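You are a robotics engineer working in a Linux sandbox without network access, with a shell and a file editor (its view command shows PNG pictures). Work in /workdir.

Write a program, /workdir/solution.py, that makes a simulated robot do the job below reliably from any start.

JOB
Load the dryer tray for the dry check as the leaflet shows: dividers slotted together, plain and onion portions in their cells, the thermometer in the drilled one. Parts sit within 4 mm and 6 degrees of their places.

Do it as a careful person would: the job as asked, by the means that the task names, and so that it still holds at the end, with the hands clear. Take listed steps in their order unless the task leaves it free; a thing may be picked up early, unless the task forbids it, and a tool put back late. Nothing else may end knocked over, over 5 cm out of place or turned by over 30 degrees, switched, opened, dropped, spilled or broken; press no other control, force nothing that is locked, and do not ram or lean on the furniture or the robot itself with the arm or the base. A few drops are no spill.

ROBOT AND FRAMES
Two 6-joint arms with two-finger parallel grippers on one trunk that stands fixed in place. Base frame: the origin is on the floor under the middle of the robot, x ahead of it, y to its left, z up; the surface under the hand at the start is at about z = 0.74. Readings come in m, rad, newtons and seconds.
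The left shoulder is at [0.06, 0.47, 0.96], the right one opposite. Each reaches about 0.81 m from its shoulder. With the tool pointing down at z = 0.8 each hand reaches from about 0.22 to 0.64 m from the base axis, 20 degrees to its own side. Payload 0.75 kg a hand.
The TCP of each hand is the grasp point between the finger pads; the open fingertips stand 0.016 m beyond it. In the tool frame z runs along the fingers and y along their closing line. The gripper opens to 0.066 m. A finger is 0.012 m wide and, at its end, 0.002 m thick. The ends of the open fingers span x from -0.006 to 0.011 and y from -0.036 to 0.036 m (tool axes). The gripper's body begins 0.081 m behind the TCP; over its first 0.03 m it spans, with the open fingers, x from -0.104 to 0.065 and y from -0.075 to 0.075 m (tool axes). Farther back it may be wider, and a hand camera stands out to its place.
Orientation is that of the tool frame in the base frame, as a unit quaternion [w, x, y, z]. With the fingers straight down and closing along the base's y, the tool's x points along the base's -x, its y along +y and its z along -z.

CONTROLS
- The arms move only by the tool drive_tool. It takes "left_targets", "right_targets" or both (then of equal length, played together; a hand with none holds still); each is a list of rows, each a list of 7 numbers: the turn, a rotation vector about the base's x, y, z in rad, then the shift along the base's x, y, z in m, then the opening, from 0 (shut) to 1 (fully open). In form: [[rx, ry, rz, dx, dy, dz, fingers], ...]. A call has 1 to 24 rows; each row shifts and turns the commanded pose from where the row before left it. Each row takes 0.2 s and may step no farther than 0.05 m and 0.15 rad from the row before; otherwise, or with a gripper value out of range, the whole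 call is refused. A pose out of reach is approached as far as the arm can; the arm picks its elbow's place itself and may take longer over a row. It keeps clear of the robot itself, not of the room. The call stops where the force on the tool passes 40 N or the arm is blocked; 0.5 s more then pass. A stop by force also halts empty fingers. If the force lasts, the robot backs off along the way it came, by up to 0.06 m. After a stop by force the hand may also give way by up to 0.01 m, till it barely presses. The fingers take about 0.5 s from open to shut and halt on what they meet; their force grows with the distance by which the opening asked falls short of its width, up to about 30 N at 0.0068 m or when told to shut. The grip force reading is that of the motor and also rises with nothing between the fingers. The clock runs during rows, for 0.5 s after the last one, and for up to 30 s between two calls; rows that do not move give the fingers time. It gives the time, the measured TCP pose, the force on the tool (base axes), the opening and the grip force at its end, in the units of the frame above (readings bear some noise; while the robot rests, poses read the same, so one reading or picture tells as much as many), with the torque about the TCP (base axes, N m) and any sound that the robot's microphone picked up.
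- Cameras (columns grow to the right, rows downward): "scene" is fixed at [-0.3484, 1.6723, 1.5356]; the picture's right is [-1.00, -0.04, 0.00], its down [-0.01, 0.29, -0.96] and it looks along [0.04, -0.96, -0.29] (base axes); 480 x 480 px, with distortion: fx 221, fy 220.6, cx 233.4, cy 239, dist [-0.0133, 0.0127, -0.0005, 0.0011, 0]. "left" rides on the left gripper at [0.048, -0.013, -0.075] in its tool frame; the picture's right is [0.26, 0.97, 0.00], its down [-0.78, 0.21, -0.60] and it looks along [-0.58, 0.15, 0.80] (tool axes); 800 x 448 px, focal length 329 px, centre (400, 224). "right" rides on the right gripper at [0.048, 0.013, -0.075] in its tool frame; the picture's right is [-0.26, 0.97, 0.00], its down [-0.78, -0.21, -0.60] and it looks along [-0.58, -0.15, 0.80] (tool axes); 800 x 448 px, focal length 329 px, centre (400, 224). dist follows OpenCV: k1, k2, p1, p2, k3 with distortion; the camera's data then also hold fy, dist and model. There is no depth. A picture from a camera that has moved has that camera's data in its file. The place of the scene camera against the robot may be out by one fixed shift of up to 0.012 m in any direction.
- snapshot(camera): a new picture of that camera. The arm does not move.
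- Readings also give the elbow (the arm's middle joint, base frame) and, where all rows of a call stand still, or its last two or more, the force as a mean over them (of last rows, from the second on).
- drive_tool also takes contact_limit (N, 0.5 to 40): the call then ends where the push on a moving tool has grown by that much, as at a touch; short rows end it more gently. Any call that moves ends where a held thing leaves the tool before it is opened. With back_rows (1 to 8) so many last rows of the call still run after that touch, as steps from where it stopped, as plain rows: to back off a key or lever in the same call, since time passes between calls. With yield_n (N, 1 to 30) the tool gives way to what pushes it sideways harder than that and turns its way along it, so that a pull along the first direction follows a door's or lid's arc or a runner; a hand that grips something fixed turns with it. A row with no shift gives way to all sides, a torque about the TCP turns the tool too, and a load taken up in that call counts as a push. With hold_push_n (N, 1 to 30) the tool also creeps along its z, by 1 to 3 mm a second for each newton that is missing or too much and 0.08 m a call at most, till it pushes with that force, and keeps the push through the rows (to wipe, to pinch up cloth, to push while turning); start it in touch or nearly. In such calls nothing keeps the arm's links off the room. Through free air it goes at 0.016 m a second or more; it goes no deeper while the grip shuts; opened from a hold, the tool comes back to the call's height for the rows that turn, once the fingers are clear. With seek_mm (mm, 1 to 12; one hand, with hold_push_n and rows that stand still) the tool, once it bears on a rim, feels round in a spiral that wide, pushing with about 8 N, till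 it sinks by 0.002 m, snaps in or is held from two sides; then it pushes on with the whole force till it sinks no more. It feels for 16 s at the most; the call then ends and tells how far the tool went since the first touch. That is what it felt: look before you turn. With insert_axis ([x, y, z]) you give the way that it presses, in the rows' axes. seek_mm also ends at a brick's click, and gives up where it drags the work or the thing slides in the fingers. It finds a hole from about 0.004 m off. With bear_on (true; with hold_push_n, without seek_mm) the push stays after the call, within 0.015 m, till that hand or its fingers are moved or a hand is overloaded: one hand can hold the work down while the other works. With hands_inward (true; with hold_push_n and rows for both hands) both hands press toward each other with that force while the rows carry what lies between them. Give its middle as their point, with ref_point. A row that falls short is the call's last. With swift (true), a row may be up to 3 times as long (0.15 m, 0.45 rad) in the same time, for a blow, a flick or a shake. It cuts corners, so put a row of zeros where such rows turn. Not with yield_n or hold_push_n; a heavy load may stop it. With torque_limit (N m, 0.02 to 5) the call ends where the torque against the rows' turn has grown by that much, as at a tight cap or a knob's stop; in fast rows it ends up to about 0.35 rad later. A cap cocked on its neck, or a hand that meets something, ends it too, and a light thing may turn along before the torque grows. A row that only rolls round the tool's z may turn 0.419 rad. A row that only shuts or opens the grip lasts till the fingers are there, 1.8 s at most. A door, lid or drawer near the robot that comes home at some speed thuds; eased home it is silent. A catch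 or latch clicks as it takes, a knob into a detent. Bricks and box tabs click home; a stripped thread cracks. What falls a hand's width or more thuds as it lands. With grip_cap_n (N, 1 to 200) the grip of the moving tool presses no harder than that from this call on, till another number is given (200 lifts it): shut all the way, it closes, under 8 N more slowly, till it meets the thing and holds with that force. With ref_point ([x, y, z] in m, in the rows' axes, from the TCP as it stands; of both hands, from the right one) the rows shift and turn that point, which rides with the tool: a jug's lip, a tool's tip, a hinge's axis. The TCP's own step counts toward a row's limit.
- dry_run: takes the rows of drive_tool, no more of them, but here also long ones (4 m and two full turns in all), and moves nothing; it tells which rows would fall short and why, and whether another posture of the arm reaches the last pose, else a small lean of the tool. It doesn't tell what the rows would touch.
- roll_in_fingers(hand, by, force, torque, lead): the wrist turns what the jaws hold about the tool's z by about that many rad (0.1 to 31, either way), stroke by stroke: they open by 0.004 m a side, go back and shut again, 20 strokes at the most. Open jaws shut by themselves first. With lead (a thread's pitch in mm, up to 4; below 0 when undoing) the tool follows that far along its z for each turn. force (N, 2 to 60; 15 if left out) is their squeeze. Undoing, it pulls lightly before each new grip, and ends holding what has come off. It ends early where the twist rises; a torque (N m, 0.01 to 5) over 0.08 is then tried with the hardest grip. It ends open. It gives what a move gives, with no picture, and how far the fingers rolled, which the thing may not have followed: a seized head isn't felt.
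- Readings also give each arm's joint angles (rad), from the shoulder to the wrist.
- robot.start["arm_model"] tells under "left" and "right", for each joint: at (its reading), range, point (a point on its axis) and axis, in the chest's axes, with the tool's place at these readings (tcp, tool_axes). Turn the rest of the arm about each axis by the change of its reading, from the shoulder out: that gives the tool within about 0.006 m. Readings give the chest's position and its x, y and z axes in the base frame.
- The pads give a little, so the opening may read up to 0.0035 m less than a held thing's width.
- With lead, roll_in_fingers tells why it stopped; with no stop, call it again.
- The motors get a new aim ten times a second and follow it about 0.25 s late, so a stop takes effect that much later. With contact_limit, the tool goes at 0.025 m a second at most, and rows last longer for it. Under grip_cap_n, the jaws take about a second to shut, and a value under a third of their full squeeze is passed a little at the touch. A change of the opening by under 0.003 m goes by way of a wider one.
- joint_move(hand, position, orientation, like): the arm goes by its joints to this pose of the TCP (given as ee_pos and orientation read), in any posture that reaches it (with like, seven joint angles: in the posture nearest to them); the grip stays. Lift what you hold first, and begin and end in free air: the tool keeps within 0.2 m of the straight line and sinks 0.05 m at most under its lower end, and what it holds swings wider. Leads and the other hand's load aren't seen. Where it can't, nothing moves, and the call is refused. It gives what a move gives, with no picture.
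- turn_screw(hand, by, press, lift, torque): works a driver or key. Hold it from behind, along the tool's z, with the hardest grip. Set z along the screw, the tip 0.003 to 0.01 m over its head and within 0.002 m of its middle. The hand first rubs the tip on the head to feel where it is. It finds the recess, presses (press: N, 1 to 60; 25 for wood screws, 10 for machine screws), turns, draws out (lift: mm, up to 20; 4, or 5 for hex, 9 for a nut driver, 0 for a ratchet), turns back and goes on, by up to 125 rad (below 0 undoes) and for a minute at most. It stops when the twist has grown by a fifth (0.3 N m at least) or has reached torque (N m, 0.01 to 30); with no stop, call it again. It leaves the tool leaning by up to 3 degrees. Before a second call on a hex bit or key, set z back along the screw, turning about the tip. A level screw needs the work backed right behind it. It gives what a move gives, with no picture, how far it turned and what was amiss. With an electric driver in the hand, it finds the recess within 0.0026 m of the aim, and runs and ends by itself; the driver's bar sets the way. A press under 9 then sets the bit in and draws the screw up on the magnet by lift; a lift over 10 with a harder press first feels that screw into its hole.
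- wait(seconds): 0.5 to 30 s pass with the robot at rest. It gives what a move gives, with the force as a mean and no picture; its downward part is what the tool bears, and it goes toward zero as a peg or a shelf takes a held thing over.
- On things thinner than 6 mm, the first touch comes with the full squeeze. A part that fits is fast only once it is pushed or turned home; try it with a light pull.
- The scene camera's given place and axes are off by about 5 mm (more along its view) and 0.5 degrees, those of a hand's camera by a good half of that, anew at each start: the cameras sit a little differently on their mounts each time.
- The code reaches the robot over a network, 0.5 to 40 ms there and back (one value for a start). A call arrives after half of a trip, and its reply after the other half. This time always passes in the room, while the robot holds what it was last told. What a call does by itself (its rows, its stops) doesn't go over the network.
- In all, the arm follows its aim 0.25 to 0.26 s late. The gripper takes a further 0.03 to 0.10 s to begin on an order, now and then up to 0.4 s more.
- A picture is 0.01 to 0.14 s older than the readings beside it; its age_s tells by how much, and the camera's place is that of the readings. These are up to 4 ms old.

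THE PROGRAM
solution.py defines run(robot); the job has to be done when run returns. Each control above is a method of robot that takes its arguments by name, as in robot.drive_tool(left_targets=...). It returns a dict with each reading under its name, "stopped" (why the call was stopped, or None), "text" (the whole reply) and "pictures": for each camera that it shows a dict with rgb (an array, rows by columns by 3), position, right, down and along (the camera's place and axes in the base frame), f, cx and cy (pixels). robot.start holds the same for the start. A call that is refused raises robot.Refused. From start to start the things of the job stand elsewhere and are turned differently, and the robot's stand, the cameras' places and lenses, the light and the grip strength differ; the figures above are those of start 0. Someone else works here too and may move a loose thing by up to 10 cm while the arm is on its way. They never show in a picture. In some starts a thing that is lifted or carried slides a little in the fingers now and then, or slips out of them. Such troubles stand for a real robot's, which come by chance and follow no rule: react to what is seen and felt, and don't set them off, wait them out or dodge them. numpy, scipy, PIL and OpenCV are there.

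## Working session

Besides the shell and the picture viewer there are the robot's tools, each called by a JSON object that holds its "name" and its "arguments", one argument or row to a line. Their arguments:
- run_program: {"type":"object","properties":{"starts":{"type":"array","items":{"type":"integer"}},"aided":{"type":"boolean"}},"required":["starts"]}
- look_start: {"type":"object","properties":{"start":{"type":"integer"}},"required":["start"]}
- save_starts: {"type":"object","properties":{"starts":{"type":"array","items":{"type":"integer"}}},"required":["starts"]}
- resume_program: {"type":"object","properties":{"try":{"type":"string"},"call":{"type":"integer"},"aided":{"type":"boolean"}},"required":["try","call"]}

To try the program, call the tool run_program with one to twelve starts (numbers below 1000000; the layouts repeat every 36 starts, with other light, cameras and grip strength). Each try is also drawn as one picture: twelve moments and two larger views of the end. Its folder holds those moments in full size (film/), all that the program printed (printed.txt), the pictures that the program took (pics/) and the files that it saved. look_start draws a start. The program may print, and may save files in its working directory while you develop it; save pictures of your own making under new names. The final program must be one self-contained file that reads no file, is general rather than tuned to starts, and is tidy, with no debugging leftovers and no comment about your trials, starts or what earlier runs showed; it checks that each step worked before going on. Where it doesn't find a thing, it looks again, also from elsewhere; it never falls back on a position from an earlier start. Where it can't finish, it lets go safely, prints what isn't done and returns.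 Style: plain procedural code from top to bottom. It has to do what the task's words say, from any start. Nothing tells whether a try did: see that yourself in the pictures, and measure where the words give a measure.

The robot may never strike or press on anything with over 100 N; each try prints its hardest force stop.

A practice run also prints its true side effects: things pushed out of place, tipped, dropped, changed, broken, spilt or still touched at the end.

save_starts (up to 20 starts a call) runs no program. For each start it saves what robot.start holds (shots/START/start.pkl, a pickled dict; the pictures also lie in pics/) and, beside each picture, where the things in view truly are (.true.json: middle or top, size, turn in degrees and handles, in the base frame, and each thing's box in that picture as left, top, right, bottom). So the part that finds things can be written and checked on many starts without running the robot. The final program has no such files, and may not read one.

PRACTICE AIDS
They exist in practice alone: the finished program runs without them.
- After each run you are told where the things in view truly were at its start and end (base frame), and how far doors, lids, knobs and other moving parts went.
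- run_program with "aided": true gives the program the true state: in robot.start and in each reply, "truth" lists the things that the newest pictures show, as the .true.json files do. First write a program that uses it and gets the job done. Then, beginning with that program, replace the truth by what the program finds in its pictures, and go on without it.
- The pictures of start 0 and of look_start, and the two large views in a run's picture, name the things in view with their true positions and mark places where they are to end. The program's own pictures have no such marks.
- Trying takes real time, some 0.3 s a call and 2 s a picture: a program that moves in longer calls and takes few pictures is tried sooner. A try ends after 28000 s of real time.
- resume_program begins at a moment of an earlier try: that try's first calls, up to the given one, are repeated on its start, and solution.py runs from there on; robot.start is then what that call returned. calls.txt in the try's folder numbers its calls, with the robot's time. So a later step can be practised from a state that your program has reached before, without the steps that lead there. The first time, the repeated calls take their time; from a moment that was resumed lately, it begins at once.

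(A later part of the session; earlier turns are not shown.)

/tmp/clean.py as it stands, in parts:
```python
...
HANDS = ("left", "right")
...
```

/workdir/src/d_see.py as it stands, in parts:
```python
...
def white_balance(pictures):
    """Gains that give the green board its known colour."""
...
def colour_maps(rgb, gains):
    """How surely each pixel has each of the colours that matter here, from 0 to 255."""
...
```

{"name": "run_program", "arguments": {
  "starts": [428,362,364,367,371,373,377,386,388,390,393,395]
}}

```text
start 428: the program ran to its end; ended at 1750 s after 1170 calls; force stops 0; side effects: none; picture: runs/058_start428/film.png
truly, at the start (base frame, m): dryer tray middle [0.529, 0.02, 0.758], turned -90.0 degrees; long divider middle [0.381, 0.02, 0.756], turned -90.0 degrees; cross divider middle [0.298, 0.135, 0.756], turned -90.0 degrees; cross divider middle [0.298, -0.095, 0.756], turned -90.0 degrees; cross divider middle [0.338, 0.135, 0.756], turned -90.0 degrees; cross divider middle [0.338, -0.095, 0.756], turned -90.0 degrees; plain beef portion middle [0.367, 0.337, 0.759], turned 170.0 degrees; plain beef portion middle [0.357, 0.552, 0.751], turned -19.0 degrees; plain beef portion middle [0.501, 0.353, 0.759], turned -76.0 degrees; plain beef portion middle [0.48, 0.493, 0.756], turned -98.0 degrees; onion beef portion middle [0.336, -0.295, 0.759], turned 3.0 degrees; onion beef portion middle [0.331, -0.437, 0.758], turned 30.0 degrees; onion beef portion middle [0.456, -0.295, 0.759], turned -5.0 degrees; onion beef portion middle [0.438, -0.469, 0.755], turned 102.0 degrees; onion beef portion middle [0.576, -0.295, 0.759], turned 3.0 degrees; drilled onion portion middle [0.552, -0.398, 0.759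], turned -162.0 degrees
truly, at the end (base frame, m): dryer tray middle [0.529, 0.021, 0.758], turned -90.0 degrees; long divider middle [0.529, 0.022, 0.759], turned -90.0 degrees; cross divider middle [0.528, 0.169, 0.759], turned -180.0 degrees; cross divider middle [0.53, -0.125, 0.759], turned 179.0 degrees; cross divider middle [0.529, 0.07, 0.759], turned -180.0 degrees; cross divider middle [0.529, -0.028, 0.759], turned -180.0 degrees; plain beef portion middle [0.574, 0.216, 0.762], turned 91.0 degrees; plain beef portion middle [0.481, 0.217, 0.762], turned -90.0 degrees; plain beef portion middle [0.575, 0.12, 0.762], turned -89.0 degrees; plain beef portion middle [0.483, 0.119, 0.762], turned -89.0 degrees; onion beef portion middle [0.482, -0.077, 0.762], turned -90.0 degrees; onion beef portion middle [0.578, -0.175, 0.762], turned 90.0 degrees; onion beef portion middle [0.482, 0.019, 0.762], turned 90.0 degrees; onion beef portion middle [0.577, -0.077, 0.762], turned 90.0 degrees; onion beef portion middle [0.576, 0.021, 0.762], turned 90.0 degrees; drilled onion portion middle [0.482, -0.179, 0.762], turned -90.0 degrees
The tray is loaded.

start 362: the program ran to its end; ended at 1192 s after 777 calls; force stops 0; side effects: none; picture: runs/058_start362/film.png
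truly, at the start (base frame, m): dryer tray middle [0.536, 0.027, 0.758], turned -91.0 degrees; long divider middle [0.388, 0.029, 0.756], turned -91.0 degrees; cross divider middle [0.307, 0.145, 0.756], turned -91.0 degrees; cross divider middle [0.347, 0.144, 0.756], turned -91.0 degrees; cross divider middle [0.344, -0.086, 0.756], turned -91.0 degrees; plain beef portion middle [0.367, 0.344, 0.759], turned 3.0 degrees; plain beef portion middle [0.488, 0.363, 0.759], turned -137.0 degrees; plain beef portion middle [0.416, 0.546, 0.751], turned -8.0 degrees; plain beef portion middle [0.548, 0.504, 0.756], turned -99.0 degrees; onion beef portion middle [0.396, -0.464, 0.751], turned -175.0 degrees; onion beef portion middle [0.292, -0.432, 0.757], turned 82.0 degrees; onion beef portion middle [0.459, -0.287, 0.759], turned -6.0 degrees; onion beef portion middle [0.52, -0.406, 0.759], turned -86.0 degrees; onion beef portion middle [0.579, -0.288, 0.759], turned 2.0 degrees; drilled onion portion middle [0.613, -0.43, 0.758], turned 73.0 degrees; button thermometer middle [0.537, 0.346, 0.768], turned 35.0 degrees
truly, at the end (base frame, m): dryer tray middle [0.536, 0.027, 0.758], turned -91.0 degrees; long divider middle [0.537, 0.027, 0.759], turned -90.0 degrees; cross divider middle [0.539, 0.174, 0.759], turned -180.0 degrees; cross divider middle [0.536, -0.12, 0.759], turned 0.0 degrees; cross divider middle [0.537, -0.022, 0.759], turned 180.0 degrees; cross divider middle [0.537, 0.076, 0.759], turned 0.0 degrees; plain beef portion middle [0.492, 0.225, 0.762], turned 90.0 degrees; plain beef portion middle [0.492, 0.126, 0.762], turned 90.0 degrees; plain beef portion middle [0.585, 0.223, 0.762], turned -90.0 degrees; plain beef portion middle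 [0.585, 0.125, 0.762], turned -90.0 degrees; onion beef portion middle [0.489, -0.07, 0.762], turned -91.0 degrees; onion beef portion middle [0.581, -0.17, 0.762], turned 89.0 degrees; onion beef portion middle [0.583, -0.072, 0.762], turned 89.0 degrees; onion beef portion middle [0.582, 0.027, 0.762], turned -91.0 degrees; onion beef portion middle [0.49, 0.028, 0.762], turned 89.0 degrees; drilled onion portion middle [0.486, -0.167, 0.762], turned 89.0 degrees
The tray is loaded.

start 364: the program ran to its end; ended at 1278 s after 861 calls; force stops 0; side effects: none; picture: runs/058_start364/film.png
truly, at the start (base frame, m): dryer tray middle [0.578, 0.02, 0.758], turned -90.0 degrees; long divider middle [0.43, 0.02, 0.756], turned -90.0 degrees; cross divider middle [0.347, 0.135, 0.756], turned -90.0 degrees; cross divider middle [0.348, -0.095, 0.756], turned -90.0 degrees; cross divider middle [0.387, 0.135, 0.756], turned -90.0 degrees; cross divider middle [0.388, -0.095, 0.756], turned -90.0 degrees; plain beef portion middle [0.405, 0.335, 0.759], turned 4.0 degrees; plain beef portion middle [0.382, 0.517, 0.755], turned -53.0 degrees; plain beef portion middle [0.53, 0.335, 0.759], turned -2.0 degrees; plain beef portion middle [0.605, 0.485, 0.757], turned 44.0 degrees; onion beef portion middle [0.458, -0.487, 0.751], turned 28.0 degrees; onion beef portion middle [0.342, -0.447, 0.757], turned -96.0 degrees; onion beef portion middle [0.348, -0.254, 0.759], turned -13.0 degrees; onion beef portion middle [0.472, -0.316, 0.759], turned -54.0 degrees; onion beef portion middle [0.619, -0.489, 0.751], turned 20.0 degrees; drilled onion portion middle [0.626, -0.385, 0.759], turned -2.0 degrees
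truly, at the end (base frame, m): dryer tray middle [0.579, 0.018, 0.758], turned -91.0 degrees; long divider middle [0.578, 0.018, 0.759], turned -90.0 degrees; cross divider middle [0.579, 0.166, 0.759], turned 180.0 degrees; cross divider middle [0.577, -0.129, 0.759], turned -1.0 degrees; cross divider middle [0.579, 0.067, 0.759], turned 180.0 degrees; cross divider middle [0.578, -0.031, 0.759], turned 179.0 degrees; plain beef portion middle [0.628, 0.216, 0.762], turned -91.0 degrees; plain beef portion middle [0.535, 0.215, 0.762], turned 89.0 degrees; plain beef portion middle [0.534, 0.115, 0.762], turned -91.0 degrees; plain beef portion middle [0.629, 0.116, 0.762], turned -91.0 degrees; onion beef portion middle [0.627, -0.081, 0.762], turned 89.0 degrees; onion beef portion middle [0.624, -0.18, 0.762], turned -91.0 degrees; onion beef portion middle [0.533, -0.078, 0.762], turned -91.0 degrees; onion beef portion middle [0.532, 0.019, 0.762], turned 89.0 degrees; onion beef portion middle [0.627, 0.018, 0.762], turned 89.0 degrees; drilled onion portion middle [0.531, -0.176, 0.762], turned 89.0 degrees
The tray is loaded.

start 367: the program ran to its end; ended at 1280 s after 875 calls; force stops 0; side effects: none; picture: runs/058_start367/film.png
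truly, at the start (base frame, m): dryer tray middle [0.579, 0.07, 0.758], turned -90.0 degrees; long divider middle [0.431, 0.07, 0.756], turned -90.0 degrees; cross divider middle [0.348, 0.185, 0.756], turned -90.0 degrees; cross divider middle [0.348, -0.045, 0.756], turned -90.0 degrees; cross divider middle [0.388, 0.185, 0.756], turned -90.0 degrees; cross divider middle [0.388, -0.045, 0.756], turned -90.0 degrees; plain beef portion middle [0.428, 0.415, 0.759], turned -108.0 degrees; plain beef portion middle [0.409, 0.54, 0.757], turned 75.0 degrees; plain beef portion middle [0.549, 0.429, 0.759], turned 84.0 degrees; plain beef portion middle [0.535, 0.557, 0.755], turned -153.0 degrees; onion beef portion middle [0.553, -0.419, 0.751], turned 177.0 degrees; onion beef portion middle [0.372, -0.268, 0.759], turned 147.0 degrees; onion beef portion middle [0.506, -0.245, 0.759], turned -5.0 degrees; onion beef portion middle [0.445, -0.411, 0.756], turned 93.0 degrees; onion beef portion middle [0.626, -0.245, 0.759], turned 3.0 degrees; drilled onion portion middle [0.626, -0.335, 0.759], turned -2.0 degrees
truly, at the end (base frame, m): dryer tray middle [0.578, 0.07, 0.758], turned -90.0 degrees; long divider middle [0.578, 0.071, 0.759], turned -90.0 degrees; cross divider middle [0.578, 0.218, 0.759], turned 179.0 degrees; cross divider middle [0.576, -0.077, 0.759], turned 180.0 degrees; cross divider middle [0.577, 0.021, 0.759], turned 180.0 degrees; cross divider middle [0.578, 0.12, 0.759], turned 1.0 degrees; plain beef portion middle [0.625, 0.268, 0.762], turned -90.0 degrees; plain beef portion middle [0.53, 0.269, 0.762], turned 90.0 degrees; plain beef portion middle [0.623, 0.169, 0.762], turned 91.0 degrees; plain beef portion middle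 [0.531, 0.17, 0.762], turned -89.0 degrees; onion beef portion middle [0.624, -0.028, 0.762], turned 90.0 degrees; onion beef portion middle [0.625, -0.125, 0.762], turned -90.0 degrees; onion beef portion middle [0.532, 0.071, 0.762], turned 90.0 degrees; onion beef portion middle [0.531, -0.028, 0.762], turned 90.0 degrees; onion beef portion middle [0.624, 0.07, 0.762], turned 90.0 degrees; drilled onion portion middle [0.531, -0.126, 0.762], turned 89.0 degrees
The tray is loaded.

start 371: the program ran to its end; ended at 816 s after 580 calls; force stops 0; side effects: none; picture: runs/058_start371/film.png
truly, at the start (base frame, m): dryer tray middle [0.579, -0.03, 0.758], turned -90.0 degrees; long divider middle [0.431, -0.03, 0.756], turned -90.0 degrees; cross divider middle [0.329, 0.051, 0.756], turned 97.0 degrees; cross divider middle [0.348, -0.145, 0.756], turned -90.0 degrees; cross divider middle [0.387, 0.085, 0.756], turned -90.0 degrees; cross divider middle [0.388, -0.145, 0.756], turned -90.0 degrees; plain beef portion middle [0.395, 0.294, 0.759], turned -163.0 degrees; plain beef portion middle [0.477, 0.507, 0.751], turned 179.0 degrees; plain beef portion middle [0.725, 0.317, 0.755], turned -114.0 degrees; plain beef portion middle [0.465, 0.383, 0.759], turned 177.0 degrees; onion beef portion middle [0.453, -0.434, 0.759], turned 17.0 degrees; onion beef portion middle [0.433, -0.545, 0.751], turned 4.0 degrees; onion beef portion middle [0.506, -0.345, 0.759], turned -5.0 degrees; onion beef portion middle [0.557, -0.55, 0.751], turned 40.0 degrees; onion beef portion middle [0.608, -0.386, 0.759], turned -93.0 degrees; drilled onion portion middle [0.339, -0.363, 0.759], turned -105.0 degrees
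truly, at the end (base frame, m): dryer tray middle [0.579, -0.03, 0.758], turned -90.0 degrees; long divider middle [0.431, -0.03, 0.756], turned -90.0 degrees; cross divider middle [0.329, 0.051, 0.756], turned 97.0 degrees; cross divider middle [0.348, -0.145, 0.756], turned -90.0 degrees; cross divider middle [0.387, 0.085, 0.756], turned -90.0 degrees; cross divider middle [0.388, -0.145, 0.756], turned -90.0 degrees; plain beef portion middle [0.395, 0.294, 0.759], turned -163.0 degrees; plain beef portion middle [0.477, 0.507, 0.751], turned 179.0 degrees; plain beef portion middle [0.725, 0.317, 0.755], turned -114.0 degrees; plain beef portion middle [0.465, 0.383, 0.759], turned 177.0 degrees; onion beef portion middle [0.453, -0.434, 0.759], turned 17.0 degrees; onion beef portion middle [0.433, -0.545, 0.751], turned 4.0 degrees; onion beef portion middle [0.506, -0.345, 0.759], turned -5.0 degrees; onion beef portion middle [0.557, -0.55, 0.751], turned 40.0 degrees; onion beef portion middle [0.608, -0.386, 0.759], turned -93.0 degrees; drilled onion portion middle [0.339, -0.363, 0.759], turned -105.0 degrees
Trouble: cannot find every cross and portion
Trouble: cannot find every portion
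Trouble: cannot find every portion
Trouble: cannot find every portion
Trouble: cannot find every portion
Trouble: cannot find every portion
Trouble: cannot find every portion
Trouble: cannot find every portion
Trouble: cannot find every portion
Not done: 1 long divider(s) not in place; 4 cross divider(s) not in place; 4 plain portion(s) not in place; 5 onion portion(s) not in place; 1 drilled portion(s) not in place; the thermometer not seen standing upright in its hole.

start 373: the program ran to its end; ended at 1195 s after 805 calls; force stops 0; side effects: none; picture: runs/058_start373/film.png
truly, at the start (base frame, m): dryer tray middle [0.529, 0.07, 0.758], turned -90.0 degrees; long divider middle [0.381, 0.07, 0.756], turned -90.0 degrees; cross divider middle [0.298, 0.185, 0.756], turned -90.0 degrees; cross divider middle [0.298, -0.045, 0.756], turned -90.0 degrees; cross divider middle [0.338, 0.185, 0.756], turned -90.0 degrees; cross divider middle [0.338, -0.045, 0.756], turned -90.0 degrees; plain beef portion middle [0.356, 0.385, 0.759], turned 4.0 degrees; plain beef portion middle [0.307, 0.482, 0.759], turned -6.0 degrees; plain beef portion middle [0.489, 0.419, 0.759], turned 40.0 degrees; plain beef portion middle [0.516, 0.565, 0.755], turned -65.0 degrees; onion beef portion middle [0.293, -0.221, 0.759], turned 90.0 degrees; onion beef portion middle [0.306, -0.356, 0.759], turned -104.0 degrees; onion beef portion middle [0.438, -0.271, 0.759], turned 101.0 degrees; onion beef portion middle [0.426, -0.401, 0.756], turned -89.0 degrees; onion beef portion middle [0.547, -0.458, 0.751], turned -22.0 degrees; drilled onion portion middle [0.58, -0.281, 0.759], turned 18.0 degrees
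truly, at the end (base frame, m): dryer tray middle [0.528, 0.07, 0.758], turned -90.0 degrees; long divider middle [0.528, 0.07, 0.759], turned -90.0 degrees; cross divider middle [0.528, 0.217, 0.759], turned -180.0 degrees; cross divider middle [0.529, -0.078, 0.759], turned 179.0 degrees; cross divider middle [0.529, 0.12, 0.759], turned 2.0 degrees; cross divider middle [0.528, 0.021, 0.759], turned 0.0 degrees; plain beef portion middle [0.575, 0.266, 0.762], turned 90.0 degrees; plain beef portion middle [0.482, 0.266, 0.762], turned 90.0 degrees; plain beef portion middle [0.482, 0.168, 0.762], turned 90.0 degrees; plain beef portion middle [0.575, 0.169, 0.762], turned -90.0 degrees; onion beef portion middle [0.575, -0.126, 0.762], turned 90.0 degrees; onion beef portion middle [0.481, -0.027, 0.762], turned -90.0 degrees; onion beef portion middle [0.576, 0.069, 0.762], turned 89.0 degrees; onion beef portion middle [0.575, -0.028, 0.762], turned -90.0 degrees; onion beef portion middle [0.482, 0.07, 0.762], turned 90.0 degrees; drilled onion portion middle [0.479, -0.126, 0.762], turned -89.0 degrees
The tray is loaded.

start 377: the program ran to its end; ended at 1010 s after 682 calls; force stops 0; side effects: none; picture: runs/058_start377/film.png
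truly, at the start (base frame, m): dryer tray middle [0.528, 0.027, 0.758], turned -90.0 degrees; long divider middle [0.38, 0.027, 0.756], turned -90.0 degrees; cross divider middle [0.298, 0.143, 0.756], turned -90.0 degrees; cross divider middle [0.297, -0.087, 0.756], turned -90.0 degrees; cross divider middle [0.338, 0.143, 0.756], turned -90.0 degrees; cross divider middle [0.337, -0.087, 0.756], turned -90.0 degrees; plain beef portion middle [0.462, 0.41, 0.759], turned -74.0 degrees; plain beef portion middle [0.357, 0.432, 0.759], turned -3.0 degrees; plain beef portion middle [0.672, 0.38, 0.756], turned -6.0 degrees; plain beef portion middle [0.444, 0.544, 0.751], turned -35.0 degrees; onion beef portion middle [0.334, -0.287, 0.759], turned 3.0 degrees; onion beef portion middle [0.548, -0.492, 0.751], turned 63.0 degrees; onion beef portion middle [0.454, -0.288, 0.759], turned -5.0 degrees; onion beef portion middle [0.541, -0.373, 0.759], turned -9.0 degrees; onion beef portion middle [0.39, -0.378, 0.759], turned -20.0 degrees; drilled onion portion middle [0.399, -0.482, 0.751], turned -175.0 degrees
truly, at the end (base frame, m): dryer tray middle [0.527, 0.027, 0.758], turned -90.0 degrees; long divider middle [0.526, 0.026, 0.759], turned -90.0 degrees; cross divider middle [0.526, 0.174, 0.759], turned -180.0 degrees; cross divider middle [0.526, -0.121, 0.759], turned 0.0 degrees; cross divider middle [0.525, 0.075, 0.759], turned -180.0 degrees; cross divider middle [0.526, -0.023, 0.759], turned -180.0 degrees; plain beef portion middle [0.481, 0.125, 0.762], turned -90.0 degrees; plain beef portion middle [0.479, 0.224, 0.762], turned 90.0 degrees; plain beef portion middle [0.575, 0.126, 0.762], turned -90.0 degrees; plain beef portion middle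 [0.574, 0.223, 0.762], turned -90.0 degrees; onion beef portion middle [0.574, -0.169, 0.762], turned -90.0 degrees; onion beef portion middle [0.574, 0.029, 0.762], turned 90.0 degrees; onion beef portion middle [0.573, -0.071, 0.762], turned 90.0 degrees; onion beef portion middle [0.481, 0.028, 0.762], turned 90.0 degrees; onion beef portion middle [0.481, -0.071, 0.762], turned -90.0 degrees; drilled onion portion middle [0.48, -0.168, 0.762], turned -90.0 degrees
The tray is loaded.

start 386: the program ran to its end; ended at 1213 s after 796 calls; force stops 0; side effects: none; picture: runs/058_start386/film.png
truly, at the start (base frame, m): dryer tray middle [0.579, 0.02, 0.758], turned -90.0 degrees; long divider middle [0.431, 0.02, 0.756], turned -90.0 degrees; cross divider middle [0.348, 0.135, 0.756], turned -90.0 degrees; cross divider middle [0.348, -0.095, 0.756], turned -90.0 degrees; cross divider middle [0.388, 0.135, 0.756], turned -90.0 degrees; cross divider middle [0.388, -0.095, 0.756], turned -90.0 degrees; plain beef portion middle [0.346, 0.313, 0.759], turned -4.0 degrees; plain beef portion middle [0.438, 0.476, 0.758], turned 154.0 degrees; plain beef portion middle [0.531, 0.335, 0.759], turned -2.0 degrees; plain beef portion middle [0.604, 0.481, 0.758], turned 113.0 degrees; onion beef portion middle [0.386, -0.295, 0.759], turned 3.0 degrees; onion beef portion middle [0.367, -0.436, 0.758], turned 59.0 degrees; onion beef portion middle [0.506, -0.295, 0.759], turned -5.0 degrees; onion beef portion middle [0.5, -0.471, 0.755], turned 149.0 degrees; onion beef portion middle [0.626, -0.295, 0.759], turned 3.0 degrees; drilled onion portion middle [0.647, -0.438, 0.758], turned 98.0 degrees
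truly, at the end (base frame, m): dryer tray middle [0.579, 0.02, 0.758], turned -90.0 degrees; long divider middle [0.578, 0.021, 0.759], turned -90.0 degrees; cross divider middle [0.577, 0.168, 0.759], turned -180.0 degrees; cross divider middle [0.579, -0.127, 0.759], turned 0.0 degrees; cross divider middle [0.578, 0.07, 0.759], turned 0.0 degrees; cross divider middle [0.578, -0.029, 0.759], turned -180.0 degrees; plain beef portion middle [0.532, 0.216, 0.762], turned 90.0 degrees; plain beef portion middle [0.626, 0.218, 0.762], turned 90.0 degrees; plain beef portion middle [0.532, 0.118, 0.762], turned -90.0 degrees; plain beef portion middle [0.627, 0.119, 0.762], turned 90.0 degrees; onion beef portion middle [0.532, -0.078, 0.762], turned -90.0 degrees; onion beef portion middle [0.627, -0.177, 0.762], turned 90.0 degrees; onion beef portion middle [0.533, 0.02, 0.762], turned 90.0 degrees; onion beef portion middle [0.626, -0.077, 0.762], turned -90.0 degrees; onion beef portion middle [0.625, 0.021, 0.762], turned 90.0 degrees; drilled onion portion middle [0.532, -0.177, 0.762], turned 90.0 degrees
Trouble: the portion is not where it was
Trouble: the thermometer is not in the fingers
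The tray is loaded.

start 388: the program ran to its end; ended at 1412 s after 932 calls; force stops 0; side effects: none; picture: runs/058_start388/film.png
truly, at the start (base frame, m): dryer tray middle [0.528, 0.02, 0.758], turned -90.0 degrees; long divider middle [0.38, 0.02, 0.756], turned -90.0 degrees; cross divider middle [0.297, 0.135, 0.756], turned -90.0 degrees; cross divider middle [0.298, -0.095, 0.756], turned -90.0 degrees; cross divider middle [0.337, 0.135, 0.756], turned -90.0 degrees; cross divider middle [0.338, -0.095, 0.756], turned -90.0 degrees; plain beef portion middle [0.322, 0.332, 0.759], turned -159.0 degrees; plain beef portion middle [0.331, 0.477, 0.758], turned 9.0 degrees; plain beef portion middle [0.521, 0.532, 0.751], turned 13.0 degrees; plain beef portion middle [0.492, 0.378, 0.759], turned 17.0 degrees; onion beef portion middle [0.336, -0.295, 0.759], turned 3.0 degrees; onion beef portion middle [0.328, -0.411, 0.759], turned -96.0 degrees; onion beef portion middle [0.593, -0.448, 0.757], turned 106.0 degrees; onion beef portion middle [0.456, -0.385, 0.759], turned 2.0 degrees; onion beef portion middle [0.576, -0.295, 0.759], turned 3.0 degrees; drilled onion portion middle [0.427, -0.492, 0.751], turned 12.0 degrees
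truly, at the end (base frame, m): dryer tray middle [0.529, 0.021, 0.758], turned -89.0 degrees; long divider middle [0.53, 0.021, 0.759], turned -90.0 degrees; cross divider middle [0.53, 0.071, 0.759], turned -179.0 degrees; cross divider middle [0.53, 0.168, 0.759], turned 1.0 degrees; cross divider middle [0.53, -0.027, 0.759], turned -180.0 degrees; cross divider middle [0.531, -0.126, 0.759], turned -180.0 degrees; plain beef portion middle [0.574, 0.218, 0.762], turned -90.0 degrees; plain beef portion middle [0.481, 0.217, 0.762], turned 90.0 degrees; plain beef portion middle [0.575, 0.12, 0.762], turned 91.0 degrees; plain beef portion middle [0.482, 0.119, 0.762], turned 91.0 degrees; onion beef portion middle [0.484, -0.078, 0.762], turned -90.0 degrees; onion beef portion middle [0.578, -0.175, 0.762], turned -89.0 degrees; onion beef portion middle [0.482, 0.021, 0.762], turned 91.0 degrees; onion beef portion middle [0.578, -0.075, 0.762], turned 91.0 degrees; onion beef portion middle [0.576, 0.022, 0.762], turned 91.0 degrees; drilled onion portion middle [0.485, -0.178, 0.762], turned 90.0 degrees
Trouble: the cross is not where it was
The tray is loaded.

start 390: the program ran to its end; ended at 1280 s after 877 calls; force stops 0; side effects: none; picture: runs/058_start390/film.png
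truly, at the start (base frame, m): dryer tray middle [0.529, 0.02, 0.758], turned -90.0 degrees; long divider middle [0.381, 0.02, 0.756], turned -90.0 degrees; cross divider middle [0.298, 0.135, 0.756], turned -90.0 degrees; cross divider middle [0.298, -0.095, 0.756], turned -90.0 degrees; cross divider middle [0.338, 0.135, 0.756], turned -90.0 degrees; cross divider middle [0.336, -0.084, 0.756], turned -89.0 degrees; plain beef portion middle [0.306, 0.332, 0.759], turned -174.0 degrees; plain beef portion middle [0.313, 0.476, 0.758], turned -11.0 degrees; plain beef portion middle [0.481, 0.335, 0.759], turned -2.0 degrees; plain beef portion middle [0.45, 0.444, 0.759], turned 159.0 degrees; onion beef portion middle [0.381, -0.495, 0.751], turned 90.0 degrees; onion beef portion middle [0.336, -0.385, 0.759], turned -4.0 degrees; onion beef portion middle [0.456, -0.295, 0.759], turned -5.0 degrees; onion beef portion middle [0.456, -0.385, 0.759], turned 2.0 degrees; onion beef portion middle [0.576, -0.295, 0.759], turned 3.0 degrees; drilled onion portion middle [0.579, -0.415, 0.759], turned 131.0 degrees
truly, at the end (base frame, m): dryer tray middle [0.531, 0.021, 0.758], turned -89.0 degrees; long divider middle [0.532, 0.021, 0.759], turned -89.0 degrees; cross divider middle [0.528, 0.169, 0.759], turned -179.0 degrees; cross divider middle [0.534, -0.127, 0.759], turned 0.0 degrees; cross divider middle [0.533, -0.028, 0.759], turned -179.0 degrees; cross divider middle [0.531, 0.07, 0.759], turned 1.0 degrees; plain beef portion middle [0.575, 0.218, 0.762], turned -89.0 degrees; plain beef portion middle [0.484, 0.218, 0.762], turned -88.0 degrees; plain beef portion middle [0.576, 0.12, 0.762], turned 91.0 degrees; plain beef portion middle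 [0.484, 0.121, 0.762], turned 91.0 degrees; onion beef portion middle [0.485, -0.077, 0.762], turned 90.0 degrees; onion beef portion middle [0.58, -0.175, 0.762], turned -90.0 degrees; onion beef portion middle [0.485, 0.021, 0.762], turned 91.0 degrees; onion beef portion middle [0.581, -0.075, 0.762], turned 91.0 degrees; onion beef portion middle [0.579, 0.021, 0.762], turned 90.0 degrees; drilled onion portion middle [0.485, -0.176, 0.762], turned 90.0 degrees
The tray is loaded.

start 393: the program ran to its end; ended at 1472 s after 996 calls; force stops 0; side effects: none; picture: runs/058_start393/film.png
truly, at the start (base frame, m): dryer tray middle [0.579, -0.03, 0.758], turned -90.0 degrees; long divider middle [0.43, -0.03, 0.756], turned -90.0 degrees; cross divider middle [0.348, 0.085, 0.756], turned -90.0 degrees; cross divider middle [0.348, -0.145, 0.756], turned -90.0 degrees; cross divider middle [0.388, 0.085, 0.756], turned -90.0 degrees; cross divider middle [0.388, -0.145, 0.756], turned -90.0 degrees; plain beef portion middle [0.345, 0.249, 0.759], turned -176.0 degrees; plain beef portion middle [0.369, 0.437, 0.757], turned 40.0 degrees; plain beef portion middle [0.531, 0.285, 0.759], turned -2.0 degrees; plain beef portion middle [0.538, 0.395, 0.759], turned -95.0 degrees; onion beef portion middle [0.386, -0.345, 0.759], turned 3.0 degrees; onion beef portion middle [0.414, -0.475, 0.759], turned -109.0 degrees; onion beef portion middle [0.506, -0.345, 0.759], turned -5.0 degrees; onion beef portion middle [0.521, -0.467, 0.759], turned -56.0 degrees; onion beef portion middle [0.644, -0.377, 0.759], turned 114.0 degrees; drilled onion portion middle [0.634, -0.537, 0.751], turned 2.0 degrees
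truly, at the end (base frame, m): dryer tray middle [0.578, -0.031, 0.758], turned -90.0 degrees; long divider middle [0.578, -0.03, 0.759], turned -90.0 degrees; cross divider middle [0.578, 0.117, 0.759], turned 0.0 degrees; cross divider middle [0.578, -0.178, 0.759], turned 0.0 degrees; cross divider middle [0.577, 0.02, 0.759], turned 0.0 degrees; cross divider middle [0.578, -0.08, 0.759], turned 179.0 degrees; plain beef portion middle [0.533, 0.167, 0.762], turned -90.0 degrees; plain beef portion middle [0.624, 0.165, 0.762], turned 90.0 degrees; plain beef portion middle [0.531, 0.069, 0.762], turned 90.0 degrees; plain beef portion middle [0.625, 0.069, 0.762], turned -91.0 degrees; onion beef portion middle [0.625, -0.226, 0.762], turned 90.0 degrees; onion beef portion middle [0.532, -0.128, 0.762], turned -90.0 degrees; onion beef portion middle [0.624, -0.128, 0.762], turned -90.0 degrees; onion beef portion middle [0.53, -0.029, 0.762], turned -90.0 degrees; onion beef portion middle [0.625, -0.03, 0.762], turned -90.0 degrees; drilled onion portion middle [0.531, -0.229, 0.762], turned -90.0 degrees
The tray is loaded.

start 395: the program ran to its end; ended at 1104 s after 748 calls; force stops 0; side effects: none; picture: runs/058_start395/film.png
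truly, at the start (base frame, m): dryer tray middle [0.579, -0.08, 0.758], turned -90.0 degrees; long divider middle [0.431, -0.08, 0.756], turned -90.0 degrees; cross divider middle [0.347, 0.035, 0.756], turned -90.0 degrees; cross divider middle [0.348, -0.195, 0.756], turned -90.0 degrees; cross divider middle [0.387, 0.035, 0.756], turned -90.0 degrees; cross divider middle [0.388, -0.195, 0.756], turned -90.0 degrees; plain beef portion middle [0.402, 0.278, 0.759], turned 53.0 degrees; plain beef portion middle [0.349, 0.402, 0.756], turned -38.0 degrees; plain beef portion middle [0.53, 0.235, 0.759], turned -2.0 degrees; plain beef portion middle [0.527, 0.385, 0.757], turned 145.0 degrees; onion beef portion middle [0.388, -0.423, 0.759], turned -27.0 degrees; onion beef portion middle [0.545, -0.605, 0.751], turned -34.0 degrees; onion beef portion middle [0.506, -0.395, 0.759], turned -5.0 degrees; onion beef portion middle [0.506, -0.485, 0.759], turned 2.0 degrees; onion beef portion middle [0.351, -0.555, 0.756], turned 72.0 degrees; drilled onion portion middle [0.638, -0.413, 0.759], turned 172.0 degrees
truly, at the end (base frame, m): dryer tray middle [0.579, -0.081, 0.758], turned -90.0 degrees; long divider middle [0.578, -0.081, 0.759], turned -90.0 degrees; cross divider middle [0.578, 0.067, 0.759], turned 0.0 degrees; cross divider middle [0.578, -0.228, 0.759], turned 0.0 degrees; cross divider middle [0.578, -0.032, 0.759], turned 180.0 degrees; cross divider middle [0.578, -0.13, 0.759], turned 0.0 degrees; plain beef portion middle [0.629, 0.114, 0.762], turned 90.0 degrees; plain beef portion middle [0.535, 0.115, 0.762], turned -91.0 degrees; plain beef portion middle [0.627, 0.015, 0.762], turned -91.0 degrees; plain beef portion middle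 [0.533, 0.017, 0.762], turned 90.0 degrees; onion beef portion middle [0.532, -0.179, 0.762], turned -91.0 degrees; onion beef portion middle [0.626, -0.081, 0.762], turned 89.0 degrees; onion beef portion middle [0.625, -0.18, 0.762], turned -90.0 degrees; onion beef portion middle [0.532, -0.08, 0.762], turned -91.0 degrees; onion beef portion middle [0.626, -0.278, 0.762], turned 89.0 degrees; drilled onion portion middle [0.529, -0.279, 0.762], turned 90.0 degrees
The tray is loaded.
```

```bash
cd /workdir; cat > s7.py <<'E'
from s1 import *
r=sys.argv[1];rows=[]
for hand in HANDS:
    P=sorted((int(f.split('/')[-1].split('_')[0]),f) for f in glob.glob(f'runs/{r}/pics/*_{hand}.png'))[1:11]
    ims=[np.ascontiguousarray(cv2.imread(f)[:,:,::-1]) for _,f in P];g=white_balance(ims);print(hand,g)
    sel=[ims[i] for i in (0,2,3,5)]
    rows.append(np.hstack([cv2.resize(i[::-1,::-1,::-1],(400,224),interpolation=cv2.INTER_AREA) for i in sel]))
    rows.append(np.hstack([cv2.resize(np.dstack([colour_maps(i,g)[c] for c in ('blue','green','brown')])[::-1,::-1],(400,224),interpolation=cv2.INTER_AREA) for i in sel]))
cv2.imwrite('v/a.png',np.vstack(rows))
E
python s7.py 058_start371
```

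```text
left [1.5236359 1.4444444 1.4732734]
right [0.805569   0.81889766 0.86301184]
```

View /workdir/v/a.png

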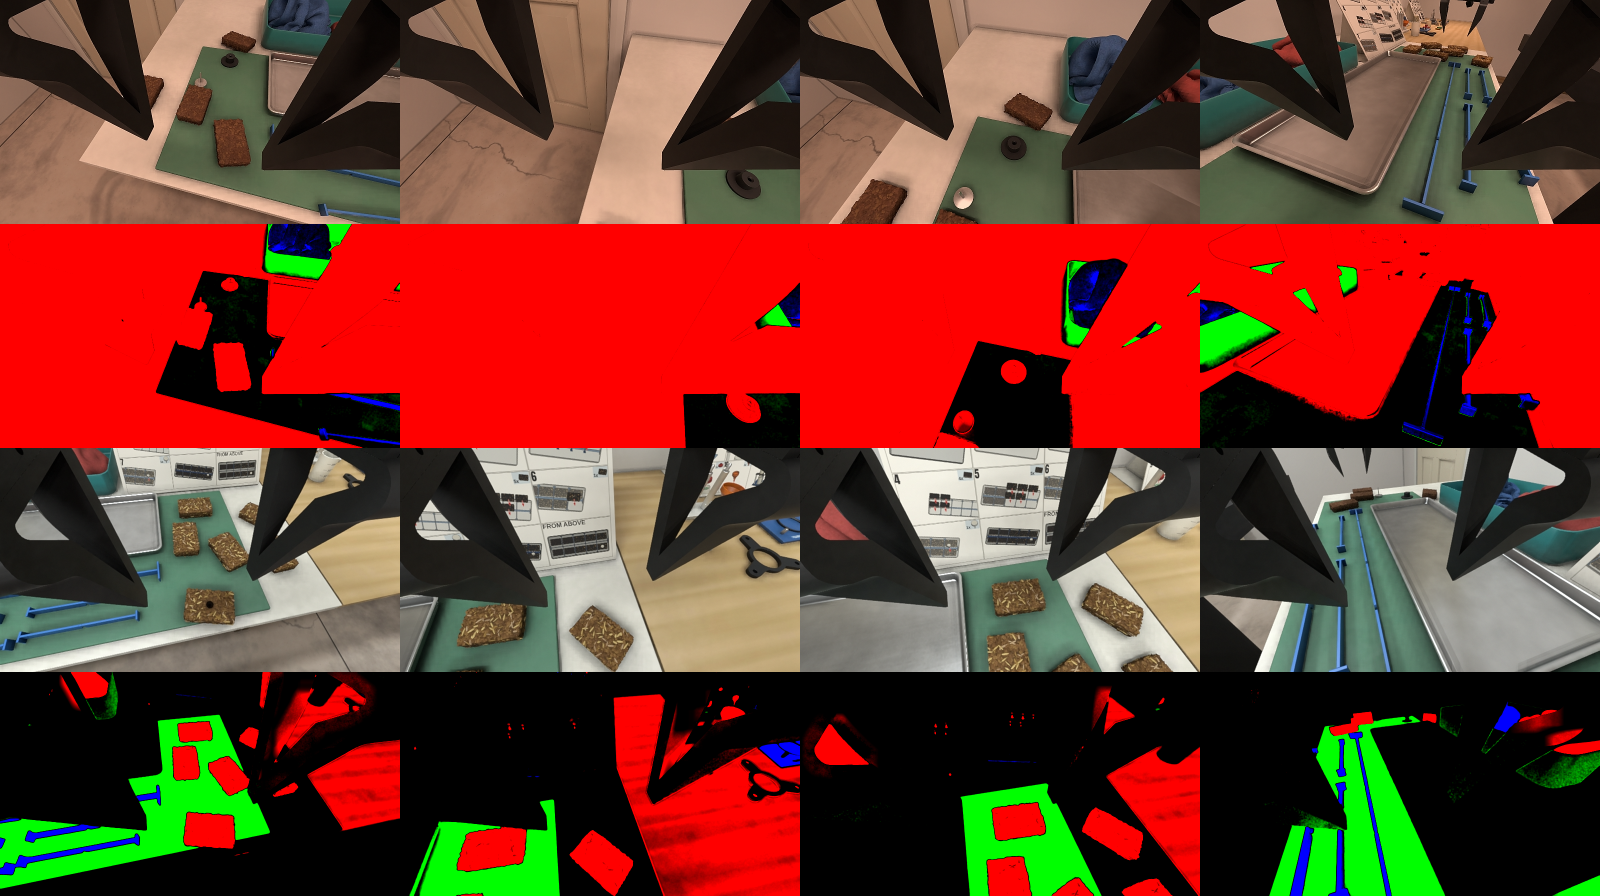

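```bash
cd /workdir; grep -n "def white_balance" -A40 src/d_see.py; cat s7.py; cat s1.py; ls runs | tail -40; grep -n "white_balance" src/*.py
```

```text
7:def white_balance(pictures):
8-    """Gains that give the green board its known colour."""
9-    pixels = np.vstack([rgb[::4, ::4].reshape(-1, 3) for rgb in pictures]) + 4.0
10-    tints = np.log(pixels[:, [0, 2]] / pixels[:, [1]])
11-    centre = np.array([-0.38, -0.16])
12-    for radius in (0.2, 0.15, 0.1, 0.1):
13-        board = (np.linalg.norm(tints - centre, axis=1) < radius) & (pixels[:, 1] > 50)
14-        centre = np.median(tints[board], axis=0)
15-    red, blue = np.exp([-0.36, -0.12] - centre)
16-    return np.float32([red, 1, blue]) * np.float32(104 / np.median(pixels[board, 1]))
17-
18-
19-def colour_maps(rgb, gains):
20-    """How surely each pixel has each of the colours that matter here, from 0 to 255."""
21-    smooth = (cv2.GaussianBlur(np.float32(rgb), (0, 0), 0.7) + 4) * gains
22-    red, blue = np.log(smooth[..., 0] / smooth[..., 1]), np.log(smooth[..., 2] / smooth[..., 1])
23-    bright, plain = smooth.max(axis=2), ramp(np.hypot(red, blue), 0.22, 0.12)
24-    maps = {"blue": ramp(blue, 0.14, 0.32) * ramp(red, -0.05, -0.25),
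25-            "green": ramp(red, -0.1, -0.24) * ramp(blue, 0.04, -0.04) * ramp(red, -0.85, -0.65) * ramp(bright, 18, 28),
26-            "brown": ramp(red, 0.0, 0.1) * ramp(red - blue, 0.22, 0.38),
27-            "grey": plain * ramp(bright, 55, 75),
28-            "dark": ramp(bright, 68, 52)}
29-    shaded = ramp(bright, 30, 20) * (1 - maps["blue"]) * ramp(cv2.blur(maps["brown"], (61, 61)), 0.02, 0.1)
30-    maps["brown"] = np.maximum(maps["brown"], shaded)
31-    return {name: np.uint8(255 * value) for name, value in maps.items()}
32-
33-
34-def pixels_of(arm, camera, points):
35-    """Where points of the base frame lie in the picture, and their depths."""
36-    local = place_of(inverse(camera), points)
37-    return arm.centre + arm.focal * local[:, :2] / np.maximum(local[:, 2:], 1e-3), local[:, 2]
38-
39-
40-def sample(image, pixels):
41-    grid = np.float32(pixels.reshape(len(pixels), -1, 2))
42-    values = cv2.remap(image, grid, None, cv2.INTER_LINEAR)
43-    return np.float32(values).reshape(pixels.shape[:-1] + image.shape[2:])
44-
45-
46-SURVEYING = np.array([0.0005] * 3 + [0.0018] * 3)
47-WORKING = np.array([0.0005, 0.0005, 0.0012, 0.004, 0.004, 0.002])
from s1 import *
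r=sys.argv[1];rows=[]
for hand in HANDS:
    P=sorted((int(f.split('/')[-1].split('_')[0]),f) for f in glob.glob(f'runs/{r}/pics/*_{hand}.png'))[1:11]
    ims=[np.ascontiguousarray(cv2.imread(f)[:,:,::-1]) for _,f in P];g=white_balance(ims);print(hand,g)
    sel=[ims[i] for i in (0,2,3,5)]
    rows.append(np.hstack([cv2.resize(i[::-1,::-1,::-1],(400,224),interpolation=cv2.INTER_AREA) for i in sel]))
    rows.append(np.hstack([cv2.resize(np.dstack([colour_maps(i,g)[c] for c in ('blue','green','brown')])[::-1,::-1],(400,224),interpolation=cv2.INTER_AREA) for i in sel]))
cv2.imwrite('v/a.png',np.vstack(rows))
import sys,glob,pickle,time,types
src=''.join(open(f).read() for f in sorted(glob.glob('src/[a-s]_*.py')+glob.glob('src/ef_*.py')))
exec(src); note=lambda *a:None
def mm(step): return ' '.join('%.0f'%v for v in step[:3]*1000)
def load(f):
    w,(tray,views,truth)=pickle.load(open(f,'rb'))
    return w,views,truth
def steel(view):
    c=colours_of(view)
    other=cv2.blur(np.maximum.reduce([c[n] for n in ('brown','blue','dark','green')]),(3,3))
    return clear_of_fingers(view)&cv2.dilate(cv2.morphologyEx(np.uint8(255*(other<128)),cv2.MORPH_OPEN,np.ones((3,3))),np.ones((9,9)))
if __name__=='__main__':
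    ims=[]
    for r,n,spot in (('153',682,(.4848,-.0746)),('160',822,(.487,-.1168)),('161',873,(.4804,-.1696))):
        w,views,truth=load(f'runs/052_start{r}/k_{n}_spot.pkl')
        masks=[steel(v) for v in views]
        ims.append(np.hstack([(v.rgb*(m[...,None]>0))[::-1,::-1,::-1][60:400,200:600] for v,m in zip(views,masks)]))
        t=time.time();res=[]
        for dx,dy in itertools.product((-.036,0,.036),repeat=2):
            s,p=match_lying(w,views,masks,np.r_[spot[0]+dx,spot[1]+dy,.756],.018);res.append((s,mm(p[:3,3]),round(np.degrees(np.arccos(p[2,2])))))
        print(r,['%.2f %s t%d'%x for x in sorted(res)[::-1]],time.time()-t)
    cv2.imwrite('v/a.png',np.vstack(ims))
052_start150
052_start151
052_start152
052_start153
052_start154
052_start155
052_start156
052_start157
052_start160
052_start161
053_start153
054_start153
055_start160
056_start361
056_start363
056_start365
056_start368
056_start370
056_start372
056_start376
056_start380
056_start387
056_start389
056_start392
056_start394
057_start380
057_start389
057_start392
058_start362
058_start364
058_start367
058_start371
058_start373
058_start377
058_start386
058_start388
058_start390
058_start393
058_start395
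058_start428
src/d_see.py:7:def white_balance(pictures):
src/e_find.py:111:        arm.gains = white_balance([view.rgb for view in views if view.arm is arm])
```

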